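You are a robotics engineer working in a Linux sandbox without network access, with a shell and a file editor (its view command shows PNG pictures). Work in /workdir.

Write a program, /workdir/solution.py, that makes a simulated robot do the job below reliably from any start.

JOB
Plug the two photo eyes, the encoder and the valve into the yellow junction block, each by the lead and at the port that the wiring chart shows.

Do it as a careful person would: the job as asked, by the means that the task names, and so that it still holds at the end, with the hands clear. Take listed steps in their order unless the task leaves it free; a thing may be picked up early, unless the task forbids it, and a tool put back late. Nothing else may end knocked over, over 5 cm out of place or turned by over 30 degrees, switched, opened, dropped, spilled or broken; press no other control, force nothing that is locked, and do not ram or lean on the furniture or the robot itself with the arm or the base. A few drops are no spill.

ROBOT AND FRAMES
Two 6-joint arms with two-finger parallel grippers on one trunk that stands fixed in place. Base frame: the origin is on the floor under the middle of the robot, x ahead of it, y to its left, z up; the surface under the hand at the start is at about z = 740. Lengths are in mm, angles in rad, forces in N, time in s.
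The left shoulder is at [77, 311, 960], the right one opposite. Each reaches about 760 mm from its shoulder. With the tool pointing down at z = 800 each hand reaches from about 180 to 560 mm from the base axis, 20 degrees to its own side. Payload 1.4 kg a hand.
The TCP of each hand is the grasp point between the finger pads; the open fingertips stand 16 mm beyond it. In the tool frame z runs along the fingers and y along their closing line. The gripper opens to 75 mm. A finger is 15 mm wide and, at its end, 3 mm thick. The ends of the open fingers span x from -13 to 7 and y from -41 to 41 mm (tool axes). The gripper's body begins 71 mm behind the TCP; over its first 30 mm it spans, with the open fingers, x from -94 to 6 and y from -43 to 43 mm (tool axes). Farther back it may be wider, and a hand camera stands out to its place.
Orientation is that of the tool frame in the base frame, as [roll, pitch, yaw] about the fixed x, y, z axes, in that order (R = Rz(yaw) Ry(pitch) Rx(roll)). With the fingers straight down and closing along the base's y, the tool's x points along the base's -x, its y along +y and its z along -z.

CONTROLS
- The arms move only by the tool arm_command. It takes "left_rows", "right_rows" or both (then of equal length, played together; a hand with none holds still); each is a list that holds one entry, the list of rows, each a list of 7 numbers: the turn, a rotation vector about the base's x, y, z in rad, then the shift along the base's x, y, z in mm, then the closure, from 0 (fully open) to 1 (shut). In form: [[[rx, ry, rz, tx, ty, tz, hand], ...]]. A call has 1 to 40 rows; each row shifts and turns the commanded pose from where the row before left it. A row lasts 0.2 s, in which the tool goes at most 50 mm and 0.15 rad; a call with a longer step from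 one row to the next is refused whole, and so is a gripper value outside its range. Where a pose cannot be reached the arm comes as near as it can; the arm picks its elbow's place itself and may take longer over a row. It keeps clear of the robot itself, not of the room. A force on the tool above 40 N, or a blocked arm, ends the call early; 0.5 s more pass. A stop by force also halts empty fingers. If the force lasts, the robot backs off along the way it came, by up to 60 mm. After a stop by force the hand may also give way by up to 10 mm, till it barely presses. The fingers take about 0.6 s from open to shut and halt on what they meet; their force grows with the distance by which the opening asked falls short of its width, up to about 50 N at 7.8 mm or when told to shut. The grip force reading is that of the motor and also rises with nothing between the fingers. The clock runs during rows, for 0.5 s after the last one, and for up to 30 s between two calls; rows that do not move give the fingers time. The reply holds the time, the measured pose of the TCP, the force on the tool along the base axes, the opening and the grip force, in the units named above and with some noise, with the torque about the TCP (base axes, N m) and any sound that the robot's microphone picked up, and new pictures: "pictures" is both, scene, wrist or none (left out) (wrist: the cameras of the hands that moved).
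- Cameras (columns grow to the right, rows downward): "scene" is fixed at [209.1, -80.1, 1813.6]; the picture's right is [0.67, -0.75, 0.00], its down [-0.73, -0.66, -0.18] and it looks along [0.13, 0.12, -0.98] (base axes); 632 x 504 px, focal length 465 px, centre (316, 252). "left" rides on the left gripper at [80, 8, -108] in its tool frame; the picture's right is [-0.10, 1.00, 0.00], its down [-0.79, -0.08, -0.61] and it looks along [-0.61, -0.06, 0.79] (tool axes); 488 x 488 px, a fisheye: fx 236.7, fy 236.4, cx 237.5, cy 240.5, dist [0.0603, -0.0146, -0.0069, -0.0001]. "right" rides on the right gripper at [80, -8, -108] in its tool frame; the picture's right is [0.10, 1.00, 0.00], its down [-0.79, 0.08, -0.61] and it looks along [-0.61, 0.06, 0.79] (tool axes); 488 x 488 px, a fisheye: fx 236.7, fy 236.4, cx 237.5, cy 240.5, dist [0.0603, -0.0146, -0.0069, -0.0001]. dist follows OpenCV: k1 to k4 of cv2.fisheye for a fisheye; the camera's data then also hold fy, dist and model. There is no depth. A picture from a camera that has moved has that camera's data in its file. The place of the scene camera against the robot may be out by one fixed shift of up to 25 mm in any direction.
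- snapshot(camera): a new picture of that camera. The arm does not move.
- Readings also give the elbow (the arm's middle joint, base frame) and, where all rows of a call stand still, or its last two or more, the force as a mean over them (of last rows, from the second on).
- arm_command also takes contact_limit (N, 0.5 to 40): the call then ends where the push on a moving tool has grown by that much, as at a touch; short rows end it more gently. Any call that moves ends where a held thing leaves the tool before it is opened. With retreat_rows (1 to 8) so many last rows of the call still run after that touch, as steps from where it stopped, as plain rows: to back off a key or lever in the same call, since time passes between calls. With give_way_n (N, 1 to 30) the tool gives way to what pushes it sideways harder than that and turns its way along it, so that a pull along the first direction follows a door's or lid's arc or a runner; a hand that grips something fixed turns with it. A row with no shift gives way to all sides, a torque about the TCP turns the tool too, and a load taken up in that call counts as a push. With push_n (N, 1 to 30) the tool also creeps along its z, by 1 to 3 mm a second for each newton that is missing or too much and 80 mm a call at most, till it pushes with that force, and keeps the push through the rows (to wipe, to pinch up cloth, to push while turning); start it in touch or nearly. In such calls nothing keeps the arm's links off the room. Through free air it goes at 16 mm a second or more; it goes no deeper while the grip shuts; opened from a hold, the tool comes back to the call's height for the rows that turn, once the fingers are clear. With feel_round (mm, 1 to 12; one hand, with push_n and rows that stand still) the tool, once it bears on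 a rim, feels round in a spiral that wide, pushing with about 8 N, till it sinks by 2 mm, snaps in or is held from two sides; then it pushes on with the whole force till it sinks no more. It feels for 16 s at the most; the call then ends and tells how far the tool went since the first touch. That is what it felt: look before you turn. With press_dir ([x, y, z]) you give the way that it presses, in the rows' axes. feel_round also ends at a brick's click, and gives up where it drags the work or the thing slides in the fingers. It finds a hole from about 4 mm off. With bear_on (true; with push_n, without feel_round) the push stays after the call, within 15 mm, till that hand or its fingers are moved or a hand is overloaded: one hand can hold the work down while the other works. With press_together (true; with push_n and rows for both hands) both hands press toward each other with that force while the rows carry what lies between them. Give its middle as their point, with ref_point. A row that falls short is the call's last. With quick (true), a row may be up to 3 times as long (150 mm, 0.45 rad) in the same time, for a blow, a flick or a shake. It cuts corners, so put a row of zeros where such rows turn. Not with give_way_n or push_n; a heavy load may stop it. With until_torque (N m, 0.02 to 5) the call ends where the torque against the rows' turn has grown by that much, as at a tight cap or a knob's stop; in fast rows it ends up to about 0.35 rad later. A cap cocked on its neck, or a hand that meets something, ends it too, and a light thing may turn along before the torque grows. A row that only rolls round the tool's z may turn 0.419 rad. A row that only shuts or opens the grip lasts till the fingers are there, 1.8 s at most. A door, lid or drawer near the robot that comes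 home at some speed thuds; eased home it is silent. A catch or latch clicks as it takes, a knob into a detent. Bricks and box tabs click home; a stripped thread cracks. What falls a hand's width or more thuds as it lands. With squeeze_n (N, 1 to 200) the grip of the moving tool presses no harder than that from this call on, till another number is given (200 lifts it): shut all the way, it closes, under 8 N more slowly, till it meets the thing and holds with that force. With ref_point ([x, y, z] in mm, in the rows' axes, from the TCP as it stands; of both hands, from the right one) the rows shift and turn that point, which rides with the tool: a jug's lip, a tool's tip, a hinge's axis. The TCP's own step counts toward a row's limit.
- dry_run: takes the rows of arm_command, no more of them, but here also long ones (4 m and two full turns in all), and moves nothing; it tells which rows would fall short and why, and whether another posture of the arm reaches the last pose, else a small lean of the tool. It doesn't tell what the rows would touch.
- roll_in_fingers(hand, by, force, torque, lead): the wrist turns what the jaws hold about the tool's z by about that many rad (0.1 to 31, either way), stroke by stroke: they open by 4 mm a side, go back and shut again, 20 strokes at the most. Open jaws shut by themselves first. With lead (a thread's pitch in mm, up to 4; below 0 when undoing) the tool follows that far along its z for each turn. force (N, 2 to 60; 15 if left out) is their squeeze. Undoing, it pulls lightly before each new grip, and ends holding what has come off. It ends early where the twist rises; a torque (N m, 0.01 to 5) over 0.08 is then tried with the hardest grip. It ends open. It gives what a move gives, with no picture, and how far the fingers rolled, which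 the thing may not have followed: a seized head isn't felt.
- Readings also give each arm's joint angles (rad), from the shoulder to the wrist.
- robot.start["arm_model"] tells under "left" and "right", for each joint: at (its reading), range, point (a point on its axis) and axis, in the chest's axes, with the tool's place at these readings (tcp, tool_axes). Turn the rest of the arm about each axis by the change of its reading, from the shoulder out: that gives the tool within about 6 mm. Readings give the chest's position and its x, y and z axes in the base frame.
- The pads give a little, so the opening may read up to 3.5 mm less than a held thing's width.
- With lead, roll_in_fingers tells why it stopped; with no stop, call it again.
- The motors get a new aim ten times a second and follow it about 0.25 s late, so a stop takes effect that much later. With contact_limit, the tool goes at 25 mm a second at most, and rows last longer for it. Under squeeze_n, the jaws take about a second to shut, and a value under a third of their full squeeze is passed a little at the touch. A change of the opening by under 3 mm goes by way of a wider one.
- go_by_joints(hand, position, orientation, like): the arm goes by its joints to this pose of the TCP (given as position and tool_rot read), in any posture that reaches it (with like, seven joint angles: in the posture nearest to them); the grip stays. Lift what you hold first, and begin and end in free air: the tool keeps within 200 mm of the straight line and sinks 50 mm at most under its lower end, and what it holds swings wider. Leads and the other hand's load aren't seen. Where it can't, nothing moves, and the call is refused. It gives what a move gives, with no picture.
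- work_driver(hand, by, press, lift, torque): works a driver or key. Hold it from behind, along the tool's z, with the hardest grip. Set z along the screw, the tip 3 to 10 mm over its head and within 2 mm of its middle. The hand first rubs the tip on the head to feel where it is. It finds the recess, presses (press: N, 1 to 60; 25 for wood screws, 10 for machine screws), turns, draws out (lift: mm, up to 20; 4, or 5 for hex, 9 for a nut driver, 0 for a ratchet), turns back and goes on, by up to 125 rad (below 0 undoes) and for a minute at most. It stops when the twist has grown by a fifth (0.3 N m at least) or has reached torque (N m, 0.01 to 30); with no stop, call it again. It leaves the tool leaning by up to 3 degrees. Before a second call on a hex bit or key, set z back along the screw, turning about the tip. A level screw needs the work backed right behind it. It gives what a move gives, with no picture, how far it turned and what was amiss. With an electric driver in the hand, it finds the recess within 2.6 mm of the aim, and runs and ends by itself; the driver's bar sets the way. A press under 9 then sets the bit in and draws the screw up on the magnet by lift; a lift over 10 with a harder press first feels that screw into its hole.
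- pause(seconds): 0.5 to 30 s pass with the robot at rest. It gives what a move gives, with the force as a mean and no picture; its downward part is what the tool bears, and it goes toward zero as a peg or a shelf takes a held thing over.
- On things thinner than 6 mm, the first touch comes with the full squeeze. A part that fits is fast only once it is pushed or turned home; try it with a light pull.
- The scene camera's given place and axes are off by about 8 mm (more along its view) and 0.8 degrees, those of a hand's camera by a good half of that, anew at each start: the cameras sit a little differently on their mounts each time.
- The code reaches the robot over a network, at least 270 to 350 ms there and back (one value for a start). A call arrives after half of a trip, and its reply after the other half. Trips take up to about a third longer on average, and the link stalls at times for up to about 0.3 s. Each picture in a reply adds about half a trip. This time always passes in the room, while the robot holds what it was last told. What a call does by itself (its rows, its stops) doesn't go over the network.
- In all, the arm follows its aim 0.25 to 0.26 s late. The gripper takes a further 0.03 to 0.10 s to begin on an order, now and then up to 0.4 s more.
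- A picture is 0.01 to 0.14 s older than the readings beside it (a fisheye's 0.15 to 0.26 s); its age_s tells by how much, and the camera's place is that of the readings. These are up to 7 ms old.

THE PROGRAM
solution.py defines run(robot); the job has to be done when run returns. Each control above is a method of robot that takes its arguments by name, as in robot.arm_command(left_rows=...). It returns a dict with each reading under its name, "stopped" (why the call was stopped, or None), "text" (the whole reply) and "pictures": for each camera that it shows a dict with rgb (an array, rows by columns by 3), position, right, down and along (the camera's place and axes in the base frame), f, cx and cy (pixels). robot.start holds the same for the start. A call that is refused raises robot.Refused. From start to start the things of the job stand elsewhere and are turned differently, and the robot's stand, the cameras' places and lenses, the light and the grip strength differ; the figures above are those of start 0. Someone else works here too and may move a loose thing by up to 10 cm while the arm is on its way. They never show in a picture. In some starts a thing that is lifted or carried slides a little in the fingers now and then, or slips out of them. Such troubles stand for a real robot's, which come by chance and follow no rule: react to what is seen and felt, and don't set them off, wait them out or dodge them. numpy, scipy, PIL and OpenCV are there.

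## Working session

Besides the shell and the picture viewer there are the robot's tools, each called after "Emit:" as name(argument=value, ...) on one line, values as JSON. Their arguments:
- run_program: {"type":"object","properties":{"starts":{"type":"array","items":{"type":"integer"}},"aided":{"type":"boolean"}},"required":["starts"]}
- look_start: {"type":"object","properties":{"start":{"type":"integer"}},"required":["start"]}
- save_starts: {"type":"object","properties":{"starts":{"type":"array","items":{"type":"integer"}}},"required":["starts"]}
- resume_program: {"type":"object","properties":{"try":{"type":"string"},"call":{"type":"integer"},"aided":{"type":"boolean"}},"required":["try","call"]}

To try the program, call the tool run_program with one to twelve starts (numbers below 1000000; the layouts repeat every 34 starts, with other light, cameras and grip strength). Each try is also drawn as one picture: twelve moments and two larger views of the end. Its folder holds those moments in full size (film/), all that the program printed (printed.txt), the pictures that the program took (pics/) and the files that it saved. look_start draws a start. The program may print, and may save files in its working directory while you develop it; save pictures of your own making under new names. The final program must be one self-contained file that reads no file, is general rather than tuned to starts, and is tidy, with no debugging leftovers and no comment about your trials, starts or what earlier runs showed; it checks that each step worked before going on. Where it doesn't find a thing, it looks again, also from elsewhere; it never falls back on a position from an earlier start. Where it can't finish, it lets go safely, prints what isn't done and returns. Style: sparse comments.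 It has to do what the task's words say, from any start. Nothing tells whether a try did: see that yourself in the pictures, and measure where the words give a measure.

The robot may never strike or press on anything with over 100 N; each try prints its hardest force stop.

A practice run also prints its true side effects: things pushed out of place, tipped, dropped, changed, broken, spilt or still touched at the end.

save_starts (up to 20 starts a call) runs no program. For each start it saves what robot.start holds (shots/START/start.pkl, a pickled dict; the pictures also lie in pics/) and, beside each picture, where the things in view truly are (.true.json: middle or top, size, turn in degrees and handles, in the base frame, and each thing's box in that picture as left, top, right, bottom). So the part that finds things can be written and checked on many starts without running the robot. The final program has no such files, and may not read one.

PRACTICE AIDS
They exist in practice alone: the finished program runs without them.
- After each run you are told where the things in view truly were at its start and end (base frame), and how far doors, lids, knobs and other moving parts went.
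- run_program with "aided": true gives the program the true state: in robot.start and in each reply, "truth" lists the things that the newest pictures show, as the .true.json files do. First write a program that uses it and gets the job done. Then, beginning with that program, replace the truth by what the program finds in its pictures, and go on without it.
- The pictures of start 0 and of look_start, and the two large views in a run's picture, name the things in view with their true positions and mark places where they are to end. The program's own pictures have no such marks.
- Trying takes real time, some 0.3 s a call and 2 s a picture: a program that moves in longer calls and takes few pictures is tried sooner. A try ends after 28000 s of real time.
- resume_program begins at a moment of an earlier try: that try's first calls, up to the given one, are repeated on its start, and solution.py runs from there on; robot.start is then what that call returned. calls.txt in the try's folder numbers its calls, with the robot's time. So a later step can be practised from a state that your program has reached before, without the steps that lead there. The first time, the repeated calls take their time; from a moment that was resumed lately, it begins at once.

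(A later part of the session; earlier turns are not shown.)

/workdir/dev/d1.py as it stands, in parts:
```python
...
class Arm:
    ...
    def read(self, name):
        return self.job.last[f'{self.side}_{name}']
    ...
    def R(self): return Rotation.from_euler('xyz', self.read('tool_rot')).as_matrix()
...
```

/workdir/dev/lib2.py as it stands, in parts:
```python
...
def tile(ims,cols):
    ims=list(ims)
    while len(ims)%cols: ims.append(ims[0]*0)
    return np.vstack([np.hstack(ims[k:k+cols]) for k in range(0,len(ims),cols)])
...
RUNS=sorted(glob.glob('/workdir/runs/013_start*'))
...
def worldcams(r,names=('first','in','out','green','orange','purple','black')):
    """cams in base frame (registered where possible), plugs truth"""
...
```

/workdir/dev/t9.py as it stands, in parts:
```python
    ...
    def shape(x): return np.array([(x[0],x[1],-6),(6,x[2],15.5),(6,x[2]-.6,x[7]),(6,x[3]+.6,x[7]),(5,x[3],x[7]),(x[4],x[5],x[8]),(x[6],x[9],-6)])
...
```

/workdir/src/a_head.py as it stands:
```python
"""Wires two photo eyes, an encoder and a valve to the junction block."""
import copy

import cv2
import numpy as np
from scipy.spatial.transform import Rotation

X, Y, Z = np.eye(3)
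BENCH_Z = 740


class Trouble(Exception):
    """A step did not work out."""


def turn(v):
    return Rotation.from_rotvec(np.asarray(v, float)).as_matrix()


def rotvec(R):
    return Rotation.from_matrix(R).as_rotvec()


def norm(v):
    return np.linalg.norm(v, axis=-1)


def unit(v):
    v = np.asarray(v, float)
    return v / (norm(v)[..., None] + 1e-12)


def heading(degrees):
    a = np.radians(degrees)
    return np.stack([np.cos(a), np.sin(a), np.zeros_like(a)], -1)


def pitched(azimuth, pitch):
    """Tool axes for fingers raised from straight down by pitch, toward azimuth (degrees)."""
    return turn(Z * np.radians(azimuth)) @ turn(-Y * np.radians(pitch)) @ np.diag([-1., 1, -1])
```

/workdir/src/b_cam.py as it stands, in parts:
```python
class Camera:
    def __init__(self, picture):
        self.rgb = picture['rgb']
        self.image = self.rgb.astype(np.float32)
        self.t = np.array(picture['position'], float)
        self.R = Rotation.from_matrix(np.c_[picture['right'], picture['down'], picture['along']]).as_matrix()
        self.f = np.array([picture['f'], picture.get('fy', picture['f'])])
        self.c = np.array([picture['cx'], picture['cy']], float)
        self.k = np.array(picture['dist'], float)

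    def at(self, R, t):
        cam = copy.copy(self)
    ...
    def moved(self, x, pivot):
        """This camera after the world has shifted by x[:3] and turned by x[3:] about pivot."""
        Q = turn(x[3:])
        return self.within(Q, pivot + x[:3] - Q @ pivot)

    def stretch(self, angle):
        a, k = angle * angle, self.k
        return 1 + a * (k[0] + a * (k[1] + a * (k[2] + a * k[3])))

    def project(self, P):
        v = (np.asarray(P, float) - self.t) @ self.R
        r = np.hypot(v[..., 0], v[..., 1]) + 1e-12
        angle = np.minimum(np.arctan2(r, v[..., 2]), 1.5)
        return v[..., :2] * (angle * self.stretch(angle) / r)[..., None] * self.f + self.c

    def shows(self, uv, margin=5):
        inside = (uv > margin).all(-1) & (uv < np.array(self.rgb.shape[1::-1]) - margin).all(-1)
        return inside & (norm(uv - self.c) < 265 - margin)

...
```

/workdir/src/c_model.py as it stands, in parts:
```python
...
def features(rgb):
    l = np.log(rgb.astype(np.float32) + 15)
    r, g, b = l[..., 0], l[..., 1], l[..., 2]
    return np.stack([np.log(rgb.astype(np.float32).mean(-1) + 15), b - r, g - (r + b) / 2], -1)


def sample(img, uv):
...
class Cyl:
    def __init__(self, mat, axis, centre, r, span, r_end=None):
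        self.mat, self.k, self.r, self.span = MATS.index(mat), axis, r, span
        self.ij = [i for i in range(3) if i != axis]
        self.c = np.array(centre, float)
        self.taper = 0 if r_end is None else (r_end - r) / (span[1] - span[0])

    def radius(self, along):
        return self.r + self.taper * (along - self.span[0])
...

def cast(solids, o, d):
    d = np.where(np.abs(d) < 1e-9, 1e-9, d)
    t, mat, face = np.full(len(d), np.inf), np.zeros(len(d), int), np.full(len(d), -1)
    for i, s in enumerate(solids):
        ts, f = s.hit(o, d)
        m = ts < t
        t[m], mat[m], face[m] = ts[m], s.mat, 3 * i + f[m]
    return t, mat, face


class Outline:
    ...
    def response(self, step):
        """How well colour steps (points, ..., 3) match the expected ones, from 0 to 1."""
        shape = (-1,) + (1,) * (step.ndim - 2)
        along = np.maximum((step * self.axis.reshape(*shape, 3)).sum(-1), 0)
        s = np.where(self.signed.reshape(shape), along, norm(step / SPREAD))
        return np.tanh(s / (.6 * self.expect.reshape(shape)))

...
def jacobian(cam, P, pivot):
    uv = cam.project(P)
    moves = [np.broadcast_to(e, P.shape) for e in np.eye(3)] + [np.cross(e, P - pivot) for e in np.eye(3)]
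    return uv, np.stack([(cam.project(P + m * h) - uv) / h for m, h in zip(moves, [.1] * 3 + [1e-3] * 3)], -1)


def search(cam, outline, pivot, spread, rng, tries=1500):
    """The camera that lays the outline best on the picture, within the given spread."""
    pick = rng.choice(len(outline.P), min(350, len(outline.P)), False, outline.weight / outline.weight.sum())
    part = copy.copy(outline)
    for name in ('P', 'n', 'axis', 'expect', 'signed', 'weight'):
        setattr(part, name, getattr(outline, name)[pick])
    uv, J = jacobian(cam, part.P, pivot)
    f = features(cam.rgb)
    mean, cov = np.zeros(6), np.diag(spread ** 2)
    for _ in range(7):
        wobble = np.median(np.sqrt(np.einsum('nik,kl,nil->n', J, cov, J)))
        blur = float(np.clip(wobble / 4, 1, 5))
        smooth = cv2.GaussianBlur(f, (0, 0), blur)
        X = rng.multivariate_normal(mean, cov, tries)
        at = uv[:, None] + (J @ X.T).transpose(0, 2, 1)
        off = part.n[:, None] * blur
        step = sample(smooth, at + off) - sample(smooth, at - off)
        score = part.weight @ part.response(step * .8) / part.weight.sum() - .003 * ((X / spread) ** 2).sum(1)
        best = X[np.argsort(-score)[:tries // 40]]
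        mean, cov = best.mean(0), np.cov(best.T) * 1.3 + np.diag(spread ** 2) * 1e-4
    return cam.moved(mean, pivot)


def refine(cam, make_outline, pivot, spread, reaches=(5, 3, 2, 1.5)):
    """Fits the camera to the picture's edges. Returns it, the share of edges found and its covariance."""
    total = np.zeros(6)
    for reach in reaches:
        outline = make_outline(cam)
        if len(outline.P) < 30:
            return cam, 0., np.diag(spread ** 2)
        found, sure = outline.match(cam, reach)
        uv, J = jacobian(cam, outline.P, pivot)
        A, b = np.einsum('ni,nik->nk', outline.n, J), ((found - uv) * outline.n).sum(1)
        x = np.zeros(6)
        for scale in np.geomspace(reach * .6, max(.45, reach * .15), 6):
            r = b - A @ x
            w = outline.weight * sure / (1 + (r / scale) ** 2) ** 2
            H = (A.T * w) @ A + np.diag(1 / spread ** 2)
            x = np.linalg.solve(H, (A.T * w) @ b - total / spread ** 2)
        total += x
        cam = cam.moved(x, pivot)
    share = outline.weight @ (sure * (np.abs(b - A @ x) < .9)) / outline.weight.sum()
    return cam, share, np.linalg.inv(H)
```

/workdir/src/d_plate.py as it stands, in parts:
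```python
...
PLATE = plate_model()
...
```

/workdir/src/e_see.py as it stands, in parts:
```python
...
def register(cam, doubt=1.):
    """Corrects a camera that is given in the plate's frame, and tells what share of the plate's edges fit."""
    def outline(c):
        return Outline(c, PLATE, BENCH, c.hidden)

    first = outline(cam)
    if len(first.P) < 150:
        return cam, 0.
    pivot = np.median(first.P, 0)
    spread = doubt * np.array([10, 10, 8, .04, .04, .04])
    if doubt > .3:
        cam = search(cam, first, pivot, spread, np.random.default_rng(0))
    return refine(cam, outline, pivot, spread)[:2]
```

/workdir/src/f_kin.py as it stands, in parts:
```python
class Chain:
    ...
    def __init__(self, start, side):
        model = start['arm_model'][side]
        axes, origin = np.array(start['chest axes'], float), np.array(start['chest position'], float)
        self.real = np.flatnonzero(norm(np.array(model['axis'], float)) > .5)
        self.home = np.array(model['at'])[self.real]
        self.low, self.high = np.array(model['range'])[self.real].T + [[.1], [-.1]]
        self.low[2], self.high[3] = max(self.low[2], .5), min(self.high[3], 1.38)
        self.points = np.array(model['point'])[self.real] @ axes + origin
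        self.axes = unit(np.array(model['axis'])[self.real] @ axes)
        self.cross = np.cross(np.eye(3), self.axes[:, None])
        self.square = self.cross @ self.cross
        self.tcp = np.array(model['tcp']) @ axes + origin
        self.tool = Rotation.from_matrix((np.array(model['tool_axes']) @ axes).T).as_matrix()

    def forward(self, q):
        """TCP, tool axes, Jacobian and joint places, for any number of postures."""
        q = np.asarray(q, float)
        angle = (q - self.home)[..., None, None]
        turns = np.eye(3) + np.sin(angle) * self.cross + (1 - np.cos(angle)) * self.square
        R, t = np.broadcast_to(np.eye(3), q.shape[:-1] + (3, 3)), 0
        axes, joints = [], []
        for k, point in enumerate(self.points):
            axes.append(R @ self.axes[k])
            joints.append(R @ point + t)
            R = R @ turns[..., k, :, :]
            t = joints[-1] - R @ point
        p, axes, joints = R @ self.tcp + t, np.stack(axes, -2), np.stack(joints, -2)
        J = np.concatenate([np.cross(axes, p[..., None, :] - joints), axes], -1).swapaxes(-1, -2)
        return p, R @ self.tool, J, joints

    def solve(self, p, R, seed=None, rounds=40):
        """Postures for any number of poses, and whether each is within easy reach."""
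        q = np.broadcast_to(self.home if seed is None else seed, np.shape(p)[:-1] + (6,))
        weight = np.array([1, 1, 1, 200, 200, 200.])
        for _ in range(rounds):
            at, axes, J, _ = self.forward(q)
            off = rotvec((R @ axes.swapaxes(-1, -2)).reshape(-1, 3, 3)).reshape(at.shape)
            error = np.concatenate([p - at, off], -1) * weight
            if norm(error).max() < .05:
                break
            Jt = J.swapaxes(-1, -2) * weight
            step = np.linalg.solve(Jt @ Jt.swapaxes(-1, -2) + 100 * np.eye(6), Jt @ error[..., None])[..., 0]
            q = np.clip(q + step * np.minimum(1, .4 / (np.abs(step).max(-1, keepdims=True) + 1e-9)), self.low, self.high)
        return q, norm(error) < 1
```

View /workdir/view/a.png

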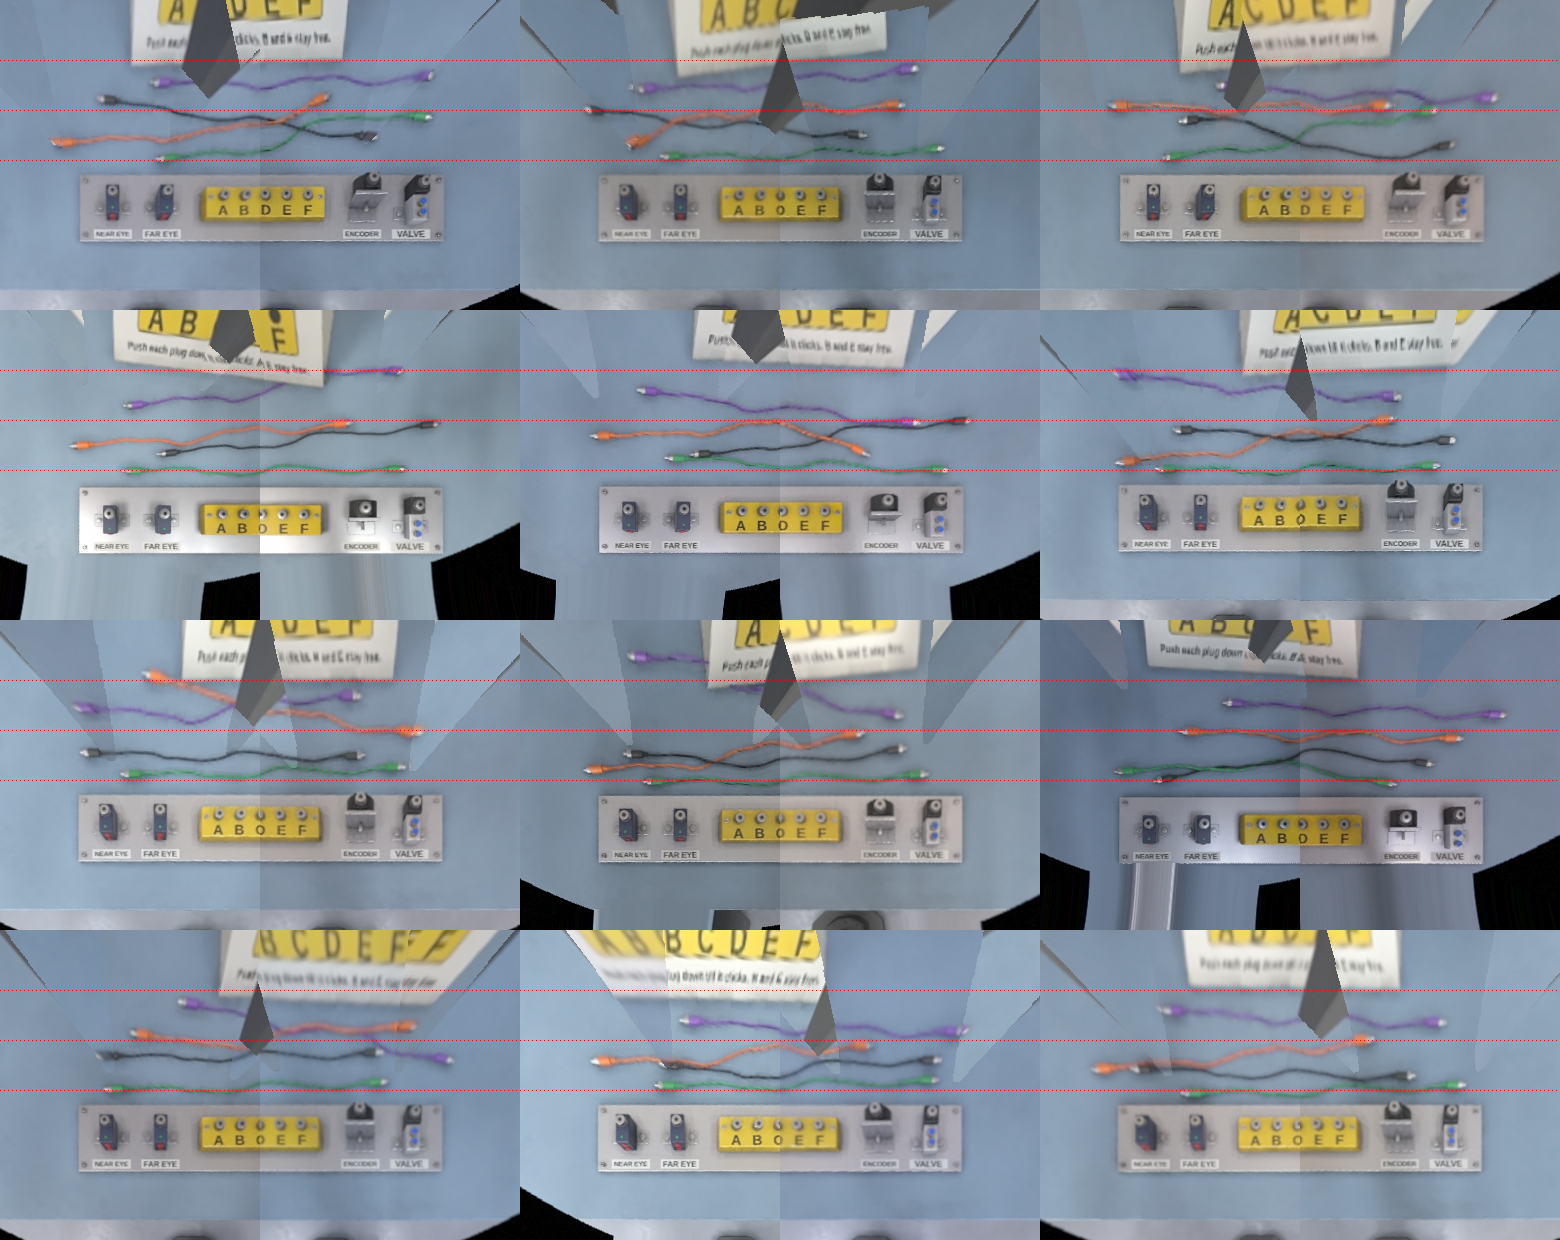

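```bash
cd /workdir
cat > src/e_spot.py <<'EOF'
def tone(cam, colour):
    """How much each pixel looks like the given lead, about 1 above its surroundings; NaN where it is hidden."""
    if colour not in cam.tones:
        light, blue, green = np.moveaxis(features(cv2.GaussianBlur(cam.image, (0, 0), .6)), -1, 0)
        warm = np.clip(-blue / .4 - .5, 0, 1)
        value = {'green': np.clip(green / .45, 0, 1) * (1 - warm),
                 'purple': np.clip(-green / .42, 0, 1) * (1 - warm),
                 'orange': np.clip((.2 - blue) / 1.2, 0, 1) * np.clip(1.5 - np.abs(green + .1) / .2, 0, 1),
                 'black': -light / .7 - 3 * np.maximum(np.abs(green) - .06, 0) - 2 * np.maximum(np.abs(blue - .1) - .2, 0)}[colour]
        pixels = np.stack(np.meshgrid(*map(np.arange, light.shape[::-1])), -1)
        cam.tones[colour] = np.where(cam.shows(pixels) & (cam.hidden == 0), value, np.nan).astype(np.float32)
    return cam.tones[colour]


def patch(along, across):
    return [(s, t) for s in along for t in across]


# Patches of a plug seen from the side (mm along and across it), and which must show more of its colour than which.
PATCHES = [patch((-11, -6, -1, 5.5), (-4.8, -2)), patch((-11, -6, -1, 5.5), (4.8, 2)),
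           patch((-11, -5, 1, 6), (-8.3,)), patch((-11, -5, 1, 6), (8.3,)),
           patch((2, 5.5), (-3.5, 0, 3.5)), patch((8.7, 12), (-3.5, 0, 3.5)), patch((18, 23, 29), (0,)),
           patch((-15, -20, -25), (0,)), patch((-16, -21), (-6.5, 6.5))]
CONTRASTS = np.array([(0, 2), (1, 3), (4, 5), (4, 6), (7, 8)])
SPOTS = np.vstack(PATCHES)
MEMBERS = np.repeat(np.eye(len(PATCHES), dtype=np.float32), [len(p) for p in PATCHES], axis=0)


def likeness(cams, colour, centres, tips):
    """How well plugs at these centres with these tip directions fit the pictures, up to about 1."""
    total, weights = 0, 0
    for cam in cams:
        across = unit(np.cross(tips, centres - cam.t))
        uv = cam.project(centres)
        along, across = ((cam.project(centres + 10 * v) - cam.project(centres - 10 * v)) / 20 for v in (tips, across))
        values = sample(tone(cam, colour), uv[:, None] + SPOTS[:, :1] * along[:, None] + SPOTS[:, 1:] * across[:, None])
        seen = np.isfinite(values) @ MEMBERS
        means = np.nan_to_num(values) @ MEMBERS / (seen + 1e-6)
        known = (seen[:, CONTRASTS] > 0).all(-1)
        contrast = np.where(known, 1.2 * np.tanh((means[:, CONTRASTS[:, 0]] - means[:, CONTRASTS[:, 1]]) / 1.2), .3)
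        weight = known[:, 2] * known.mean(1) * np.minimum(norm(along), 1.5)
        total, weights = total + weight * (contrast.mean(1) + contrast.min(1)) / 2, weights + weight
    return total / np.maximum(weights, .3)


def fit_plug(cams, colour, centre, tip, spread, axes=np.eye(3)):
    """The best fitting plug near a guess. The spread holds three shifts and three turns in the given axes."""
    spread = np.array(spread, float) + 1e-6

    def plugs(x):
        return centre + x[:, :3] @ axes.T, unit(tip + np.cross(x[:, 3:] @ axes.T, tip))

    def score(x, _):
        return likeness(cams, colour, *plugs(x)) - .004 * ((x / spread) ** 2).sum(1)

    centres, tips = plugs(climb(score, spread, 700)[None])
    return Plug(centres[0], tips[0], likeness(cams, colour, centres, tips)[0])


def scan(cam, colour, places):
    """The plugs that one picture shows lying at any of these places, best first."""
    value = tone(cam, colour)
    known = np.isfinite(value).astype(np.float32)
    size = 237 / np.median(norm(places - cam.t))
    near, wide = (cv2.GaussianBlur(np.nan_to_num(value), (0, 0), s * size) / (cv2.GaussianBlur(known, (0, 0), s * size) + 1e-3) for s in (3, 10))
    bulge = sample((near - wide) * known, cam.project(places))
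    places = places[np.argsort(-bulge)[:min(900, (bulge > .12).sum())]]
    tips = heading(np.arange(0, 360, 15.))
    centres, tips = (places[:, None] + 3 * tips).reshape(-1, 3), np.tile(tips, (len(places), 1))
    scores = likeness([cam], colour, centres, tips)
    found = []
    while len(found) < 4 and scores.max(initial=0) > .2:
        k = scores.argmax()
        found.append(Plug(centres[k], tips[k], scores[k]))
        scores[norm(centres - centres[k]) < 30] = 0
    return found


def find_plugs(cams, colour, places):
    """The plugs of a lead that the pictures agree on, best first; they may lie higher than the places."""
    found = []
    for cam, guess in sorted(((cam, g) for cam in cams for g in scan(cam, colour, places)), key=lambda g: -g[1].score):
        if any(plug.score > .35 and norm(cam.project(plug.centre) - cam.project(guess.centre)) < 8 for plug in found):
            continue
        plug = fit_plug(cams, colour, guess.centre, guess.tip, (3, 3, 1, 0, 0, .15))
        if plug.score < .45 and len(cams) > 1:
            sight = unit(cam.t - guess.centre)
            side = unit(np.cross(sight, Y + .1 * Z))
            raised = fit_plug(cams, colour, guess.centre + 15 * sight, guess.tip, (2, 2, 30, .3, .3, .1), np.c_[side, np.cross(sight, side), sight])
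            plug = raised if raised.score > plug.score + .1 else plug
        found.append(plug)
    found.sort(key=lambda plug: -plug.score)
    return [plug for k, plug in enumerate(found) if plug.score > .25 and all(norm(plug.centre - o.centre) > 30 for o in found[:k])]


EOF
python3 - <<'EOF'
p='/workdir/src/a_head.py'; s=open(p).read()
s=s.replace("import copy\n","import copy\nfrom collections import namedtuple\n").replace("BENCH_Z = 740\n","BENCH_Z = 740\nPlug = namedtuple('Plug', 'centre tip score')\n")
open(p,'w').write(s)
p='/workdir/src/b_cam.py'; s=open(p).read()
s=s.replace("        self.k = np.array(picture['dist'], float)\n","        self.k = np.array(picture['dist'], float)\n        self.hidden, self.tones = np.zeros(self.rgb.shape[:2], np.uint8), {}\n")
open(p,'w').write(s)
p='/workdir/src/c_model.py'; s=open(p).read()
a=s.index('def search('); b=s.index('def refine(')
s=s[:a]+'''def climb(score, spread, tries):
    """The values within the spread that score best, by cross-entropy search."""
    rng = np.random.default_rng(0)
    mean, cov = np.zeros(len(spread)), np.diag(spread ** 2)
    for _ in range(7):
        guesses = mean + rng.standard_normal((tries, len(spread))) @ np.linalg.cholesky(cov).T
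        best = guesses[np.argsort(-score(guesses, cov))[:tries // 40]]
        mean, cov = best.mean(0), np.cov(best.T) * 1.3 + np.diag(spread ** 2) * 1e-4
    return mean


def search(cam, outline, pivot, spread):
    """The camera that lays the outline best on the picture, within the given spread."""
    pick = np.random.default_rng(0).choice(len(outline.P), min(350, len(outline.P)), False, outline.weight / outline.weight.sum())
    part = copy.copy(outline)
    for name in ('P', 'n', 'axis', 'expect', 'signed', 'weight'):
        setattr(part, name, getattr(outline, name)[pick])
    uv, J = jacobian(cam, part.P, pivot)
    f = features(cam.rgb)

    def score(x, cov):
        blur = float(np.clip(np.median(np.sqrt(np.einsum('nik,kl,nil->n', J, cov, J))) / 4, 1, 5))
        smooth = cv2.GaussianBlur(f, (0, 0), blur)
        at, off = uv[:, None] + (J @ x.T).transpose(0, 2, 1), part.n[:, None] * blur
        step = sample(smooth, at + off) - sample(smooth, at - off)
        return part.weight @ part.response(step * .8) / part.weight.sum() - .003 * ((x / spread) ** 2).sum(1)

    return cam.moved(climb(score, spread, 1500), pivot)


'''+s[b:]
open(p,'w').write(s)
p='/workdir/src/e_see.py'; s=open(p).read()
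s=s.replace("search(cam, first, pivot, spread, np.random.default_rng(0))","search(cam, first, pivot, spread)")
open(p,'w').write(s)
EOF
cat > dev/t14.py <<'EOF'
exec(open('/workdir/dev/lib2.py').read())
g=np.stack(np.meshgrid(np.arange(-150,400,3.),np.arange(-600,600,3.),[7.]),-1).reshape(-1,3)
g[(abs(g[:,0])<64)&(abs(g[:,1])<359),2]+=10
for r in RUNS[int(sys.argv[1])::2]:
    C,P,(Rp,o)=worldcams(r,('first','in','out')); cams=[c for k,c in C.items() if k[1]=='first' or (k[1]=='out' and o[0]>420)]
    line=r[-2:]; t0=time.time()
    for col in ('green','orange','purple','black'):
        F=find_plugs(cams,col,g@Rp.T+o); line+=' '+col[0]+':'
        for p in F:
            k=min([x for x in P if x[0]==col],key=lambda x:norm(x[1]-p.centre)); e=norm(k[1]-p.centre)
            line+=(' %.2f(%d,%d°)'%(p.score,e,np.degrees(np.arccos(k[2]@p.tip))) if e<25 else ' !%.2f%s'%(p.score,((p.centre-o)@Rp).round()))
    print(line,'%.1fs'%(time.time()-t0),flush=True)
EOF
export OMP_NUM_THREADS=1; time (python3 dev/t14.py 0 >/tmp/o0 & python3 dev/t14.py 1 >/tmp/o1; wait); cat /tmp/o0 /tmp/o1 | sort
```

```text
38 g: 0.61(2,0°) 0.57(4,2°) !0.27[ 143. -251.   44.] !0.27[106.  45.   6.] !0.27[165. -90.   6.] o: 0.61(3,4°) 0.54(3,1°) !0.28[170. -44.   7.] p: 0.56(3,2°) 0.53(4,3°) b: !1.07[11. 92. 37.] !1.07[ 10. -93.  38.] !0.96[ 5. 17. 37.] !0.93[  5. -22.  37.] !0.47[175. -13.   7.] !0.36[365.  88.   6.] 13.1s
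39 g: 0.57(15,2°) 0.54(21,0°) o: 0.53(23,4°) 0.53(16,3°) !0.29[169. 221.   8.] p: 0.54(19,1°) 0.49(24,4°) b: !1.08[11. 94. 38.] !1.02[ 10. -93.  37.] !0.60[15. 38. 17.] !0.60[ 17. -39.  16.] !0.58[12.  3. 18.] 10.1s
40 g: 0.58(10,4°) 0.58(7,1°) !0.25[ 169. -177.    7.] o: 0.54(13,3°) 0.49(8,1°) p: 0.56(11,4°) 0.54(8,2°) b: !1.01[11. 93. 37.] !0.97[ 10. -93.  38.] !0.85[  6. -59.  37.] !0.54[17. -2. 15.] !0.54[16. 38. 16.] !0.37[-29.  75.  17.] !0.29[345. 135.  29.] 11.2s
46 g: 0.67(5,0°) 0.63(13,2°) !0.29[ 91. 106.   7.] !0.27[86. 41.  7.] o: 0.58(14,3°) 0.56(7,3°) !0.27[146. 324.   7.] !0.26[ 186. -123.    7.] !0.25[184.  16.   7.] p: 0.64(14,3°) 0.52(9,10°) !0.26[257.  -8.   7.] b: !1.03[397. -31.   8.] !0.74[  7. -85.  15.] !0.73[  8. 110.  18.] !0.72[  7. -46.  15.] !0.58[ 7. -5. 15.] 3.1s
48 g: 0.67(15,0°) 0.65(12,1°) 0.32(19,162°) !0.31[123. 143.   7.] !0.29[99. -7.  7.] !0.28[117. -80.   7.] o: 0.61(13,2°) 0.58(11,0°) !0.31[162. -95.   6.] p: 0.59(14,2°) 0.56(16,4°) !0.28[ 187. -162.    7.] b: !0.93[ 15. -88.  14.] !0.79[17. 80. 14.] !0.61[11. 34. 15.] !0.57[  14. -119.   16.] !0.53[ 12. 112.  15.] !0.49[11.  0. 16.] 3.5s
50 g: !0.64[ 96. 264.   9.] !0.61[ 102. -254.    8.] 0.29(14,162°) !0.27[  90. -178.    7.] !0.26[ 103. -214.    7.] !0.26[92. 66.  7.] o: !0.59[110. 342.   8.] !0.55[ 189. -170.    9.] !0.28[158.  72.   6.] p: !0.58[ 236. -179.    9.] !0.42[278. 339.   8.] b: !1.08[11. 93. 37.] !0.92[  5. -98.  37.] !0.57[ 15. -76.  17.] !0.53[22. 41. 17.] !0.47[ 15. -43.  18.] !0.46[16. -2. 18.] 10.6s
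56 g: 0.61(12,0°) 0.61(10,3°) !0.26[104. 217.   7.] !0.25[102. 108.   7.] o: 0.50(11,4°) 0.49(13,3°) p: 0.54(12,3°) 0.53(13,3°) !0.27[193. 281.  43.] !0.26[241.  62.   6.] b: !1.03[11. 93. 38.] !0.90[  5. -60.  37.] !0.89[  5. -98.  38.] !0.89[ 5. 60. 37.] !0.83[ 12. -18.  34.] !0.52[14. 37. 18.] 12.4s
57 g: 0.63(14,1°) 0.57(18,2°) !0.31[ 92. 213.   7.] !0.26[  95. -197.    7.] !0.26[110. -41.   6.] !0.25[86. 36.  7.] o: 0.60(13,1°) 0.51(19,7°) !0.31[117. 336.   7.] !0.29[125. 148.   6.] !0.27[160. -41.   7.] p: 0.57(20,3°) 0.48(20,3°) !0.27[272. -49.   7.] !0.26[279.  14.   7.] b: !1.02[11. 93. 37.] !0.99[ 10. -93.  38.] !0.66[322.  77.  57.] !0.58[19. 42. 16.] !0.56[134. 158.   6.] !0.53[ 13. -38.  16.] !0.52[19.  1. 15.] 12.7s
62 g: 0.64(5,4°) 0.62(2,1°) !0.32[117. 130.   7.] !0.29[116. 312.   7.] !0.27[102. -83.   7.] o: 0.57(4,4°) 0.54(6,1°) p: 0.59(6,2°) 0.57(7,2°) !0.26[ 218. -282.    7.] !0.25[223. -71.   7.] b: !0.74[ 8. -9. 13.] !0.73[ 8. 34. 14.] !0.70[ 8. 77. 14.] !0.54[ 14. 110.  17.] !0.52[  9. -87.  16.] 3.1s
63 g: 0.63(20,3°) 0.58(22,0°) !0.25[ 111. -201.    7.] o: 0.51(22,0°) 0.50(23,1°) p: 0.59(24,0°) 0.51(23,0°) !0.25[206. -69.   7.] b: !1.01[ 11. -93.  38.] !0.94[ 6. 98. 38.] !0.53[16.  2. 17.] !0.52[ 21. -41.  17.] !0.51[16. 42. 17.] 9.8s
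65 g: 0.61(16,0°) 0.60(10,1°) !0.28[102. 194.   7.] 0.27(22,165°) !0.25[111. 115.   7.] o: 0.56(18,0°) 0.49(11,7°) !0.26[142. 160.   6.] p: 0.55(18,0°) 0.50(12,2°) b: !0.96[ 11. -93.  37.] !0.90[ 6. 60. 37.] !0.90[ 6. 22. 37.] !0.88[  6. -54.  37.] !0.73[ 12. -24.  38.] !0.58[  12. -193.   57.] !0.49[21. 86. 18.] 10.2s
67 g: 0.59(11,0°) 0.56(8,3°) !0.27[ 89. 169.   7.] o: 0.52(12,0°) 0.49(11,5°) !0.26[141. 200.   8.] p: 0.54(13,1°) 0.48(12,10°) b: !0.97[11. 93. 37.] !0.89[  6. -97.  37.] !0.56[  12. -193.   57.] !0.56[16. 41. 15.] !0.48[15.  2. 17.] !0.45[ 15. -39.  17.] 8.5s
real	0m55.810s
user	1m47.121s
sys	0m1.162s
```

```bash
cd /workdir; python3 - <<'EOF'
p='/workdir/src/e_spot.py'; s=open(p).read()
old=s[s.index("        warm = "):s.index("        pixels = ")]
new='''        warm = np.clip(-blue / .4 - .5, 0, 1)
        if colour == 'black':
            around = cv2.blur(cv2.morphologyEx(cv2.medianBlur(light, 5), cv2.MORPH_CLOSE, np.ones((33, 33))), (21, 21))
            dark = np.minimum(around, np.median(light[cam.hidden == 0]) + .25) - light
            value = np.clip(dark / .8, 0, 1) * np.clip(2 - np.abs(green) / .1, 0, 1) * np.clip(2.5 - np.abs(blue - .1) / .15, 0, 1)
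        else:
            value = {'green': np.clip(green / .45, 0, 1) * (1 - warm),
                     'purple': np.clip(-green / .42, 0, 1) * (1 - warm),
                     'orange': np.clip((.2 - blue) / 1.2, 0, 1) * np.clip(1.5 - np.abs(green + .1) / .2, 0, 1)}[colour]
'''
s=s.replace(old,new).replace("about 1 above its surroundings","from 0 to 1").replace("1.2 * np.tanh((means[:, CONTRASTS[:, 0]] - means[:, CONTRASTS[:, 1]]) / 1.2)","means[:, CONTRASTS[:, 0]] - means[:, CONTRASTS[:, 1]]")
s=s.replace("plug.score > .25 and","plug.score > .36 and").replace("plug.score > .35 and","plug.score > .4 and").replace("scores.max(initial=0) > .2","scores.max(initial=0) > .27")
open(p,'w').write(s)
p='/workdir/src/b_cam.py'; s=open(p).read()
s=s.replace("    def stretch(self",'''    def without(self, shapes):
        """This camera with the convex shapes (lists of corners) hidden too."""
        cam = copy.copy(self)
        cam.hidden, cam.tones = self.hidden.copy(), {}
        for corners in shapes:
            if ((corners - self.t) @ self.R[:, 2] > 0).all():
                cv2.fillConvexPoly(cam.hidden, cv2.convexHull(self.project(corners).round().astype(np.int32)), 1)
        return cam

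    def stretch(self''')
open(p,'w').write(s)
p='/workdir/src/c_model.py'; s=open(p).read()
s=s.replace("""        self.taper = 0 if r_end is None else (r_end - r) / (span[1] - span[0])
""","""        self.taper = 0 if r_end is None else (r_end - r) / (span[1] - span[0])
        self.lo, self.hi = np.insert(self.c - r, axis, span[0]), np.insert(self.c + r, axis, span[1])
""")
s=s.replace("def cast(",'''def corners(lo, hi):
    return np.stack(np.meshgrid(*np.c_[lo, hi]), -1).reshape(-1, 3)


def cast(''')
open(p,'w').write(s)
p='/workdir/src/d_plate.py'; s=open(p).read()
s=s.rstrip()+'''
FITTINGS = [corners(part.lo - 1, part.hi + 1) for part in PLATE[1:]]


'''
open(p,'w').write(s)
p='/workdir/src/f_kin.py'; s=open(p).read()
s=s.replace("    def forward(self",'''    def corrected(self, offsets, R, origin):
        """This chain with offsets added to its joint readings, in the frame that has axes R and this origin."""
        chain = copy.copy(self)
        chain.home, chain.axes, chain.tool = self.home - offsets, self.axes @ R, R.T @ self.tool
        chain.points, chain.tcp = (self.points - origin) @ R, (self.tcp - origin) @ R
        return chain

    def forward(self''')
s=s.replace("""        self.cross = np.cross(np.eye(3), self.axes[:, None])
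        self.square = self.cross @ self.cross
""","").replace("""        turns = np.eye(3) + np.sin(angle) * self.cross + (1 - np.cos(angle)) * self.square
""","""        cross = np.cross(np.eye(3), self.axes[:, None])
        turns = np.eye(3) + np.sin(angle) * cross + (1 - np.cos(angle)) * (cross @ cross)
""").replace("if norm(error).max() < .05:","if norm(error).max(initial=0) < .02:")
open(p,'w').write(s)
p='/workdir/dev/t14.py'; s=open(p).read()
s=s.replace("F=find_plugs(cams,col,g@Rp.T+o)","F=find_plugs([c.without([f@Rp.T+o for f in FITTINGS]) for c in cams] if col=='black' else cams,col,g@Rp.T+o)").replace("e<25","e<35")
open(p,'w').write(s)
EOF
export OMP_NUM_THREADS=1; time (python3 dev/t14.py 0 >/tmp/o0 & python3 dev/t14.py 1 >/tmp/o1; wait); cat /tmp/o0 /tmp/o1 | sort
```

```text
38 g: 0.68(2,0°) 0.64(4,2°) o: 0.68(3,4°) 0.60(3,1°) p: 0.62(3,2°) 0.59(4,4°) b: 0.63(2,0°) 0.52(3,1°) !0.41[-12. 146.  47.] !0.38[-17. 225.  54.] 9.2s
39 g: 0.63(16,2°) 0.60(21,0°) o: 0.58(23,4°) 0.58(16,2°) p: 0.59(19,1°) 0.53(24,3°) b: 0.55(19,0°) 0.40(18,3°) !0.39[-18. 209.  59.] !0.39[-13. 133.  49.] !0.38[ -11. -123.    2.] 8.2s
40 g: 0.64(10,3°) 0.64(7,0°) o: 0.59(13,3°) 0.53(8,1°) p: 0.61(11,4°) 0.59(8,2°) b: 0.52(11,0°) !0.45[-12. 146.  45.] 0.43(7,3°) !0.37[-18. 223.  53.] 10.3s
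46 g: 0.75(5,0°) 0.71(13,2°) o: 0.64(14,3°) 0.62(8,2°) p: 0.72(14,2°) 0.56(9,10°) b: 0.61(4,1°) 0.60(12,2°) !0.43[-10. 181.  16.] 3.8s
48 g: 0.77(15,0°) 0.74(12,1°) o: 0.68(13,2°) 0.64(11,0°) p: 0.65(14,1°) 0.62(16,4°) b: 0.68(13,3°) 0.52(16,1°) !0.40[-10. 139.  50.] !0.38[154. -71.   6.] !0.37[ 185. -227.    6.] 4.4s
50 g: !0.73[ 96. 264.   9.] !0.70[ 102. -254.    9.] o: !0.66[110. 342.   8.] !0.61[ 189. -170.    9.] p: !0.65[ 236. -179.    9.] !0.45[278. 338.   8.] b: !0.56[171. 230.   9.] !0.55[ 151. -287.    9.] !0.39[-14. 135.  48.] !0.36[163.  85.   6.] 10.4s
56 g: 0.69(12,0°) 0.69(10,3°) o: 0.55(11,3°) 0.53(13,3°) p: 0.60(12,3°) 0.58(13,2°) b: 0.50(10,2°) 0.47(12,0°) 9.7s
57 g: 0.72(14,1°) 0.64(18,2°) o: 0.67(13,1°) 0.54(19,6°) p: 0.63(21,3°) 0.51(20,2°) b: !0.43[  7. 213.   5.] 0.42(20,4°) !0.41[ -7. 137.  45.] 0.39(16,0°) !0.36[134. 154.   7.] 11.7s
62 g: 0.72(5,4°) 0.70(2,1°) o: 0.62(4,3°) 0.59(6,1°) p: 0.66(6,1°) 0.62(8,2°) b: 0.54(3,1°) 0.49(6,4°) !0.43[ -8. 214.  17.] !0.41[114. 216.   6.] !0.38[143.  17.   6.] 3.8s
63 g: 0.71(20,3°) 0.64(22,0°) o: 0.56(21,0°) 0.55(23,1°) p: 0.66(25,0°) 0.55(22,0°) b: 0.52(21,0°) 0.46(23,1°) !0.39[ 11. 189.   0.] 7.5s
65 g: 0.69(16,0°) 0.68(10,0°) o: 0.61(18,0°) 0.53(11,6°) p: 0.61(18,0°) 0.55(12,2°) b: 0.55(16,1°) 0.47(11,7°) !0.38[  5. 216.  17.] !0.37[-13. 132.  46.] 8.9s
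67 g: 0.65(11,0°) 0.62(8,4°) o: 0.56(12,0°) 0.52(10,4°) p: 0.58(13,1°) 0.52(12,10°) b: 0.44(13,2°) 0.41(10,8°) !0.37[  3. 215.  17.] 7.8s
real	0m51.229s
user	1m34.794s
sys	0m1.416s
```

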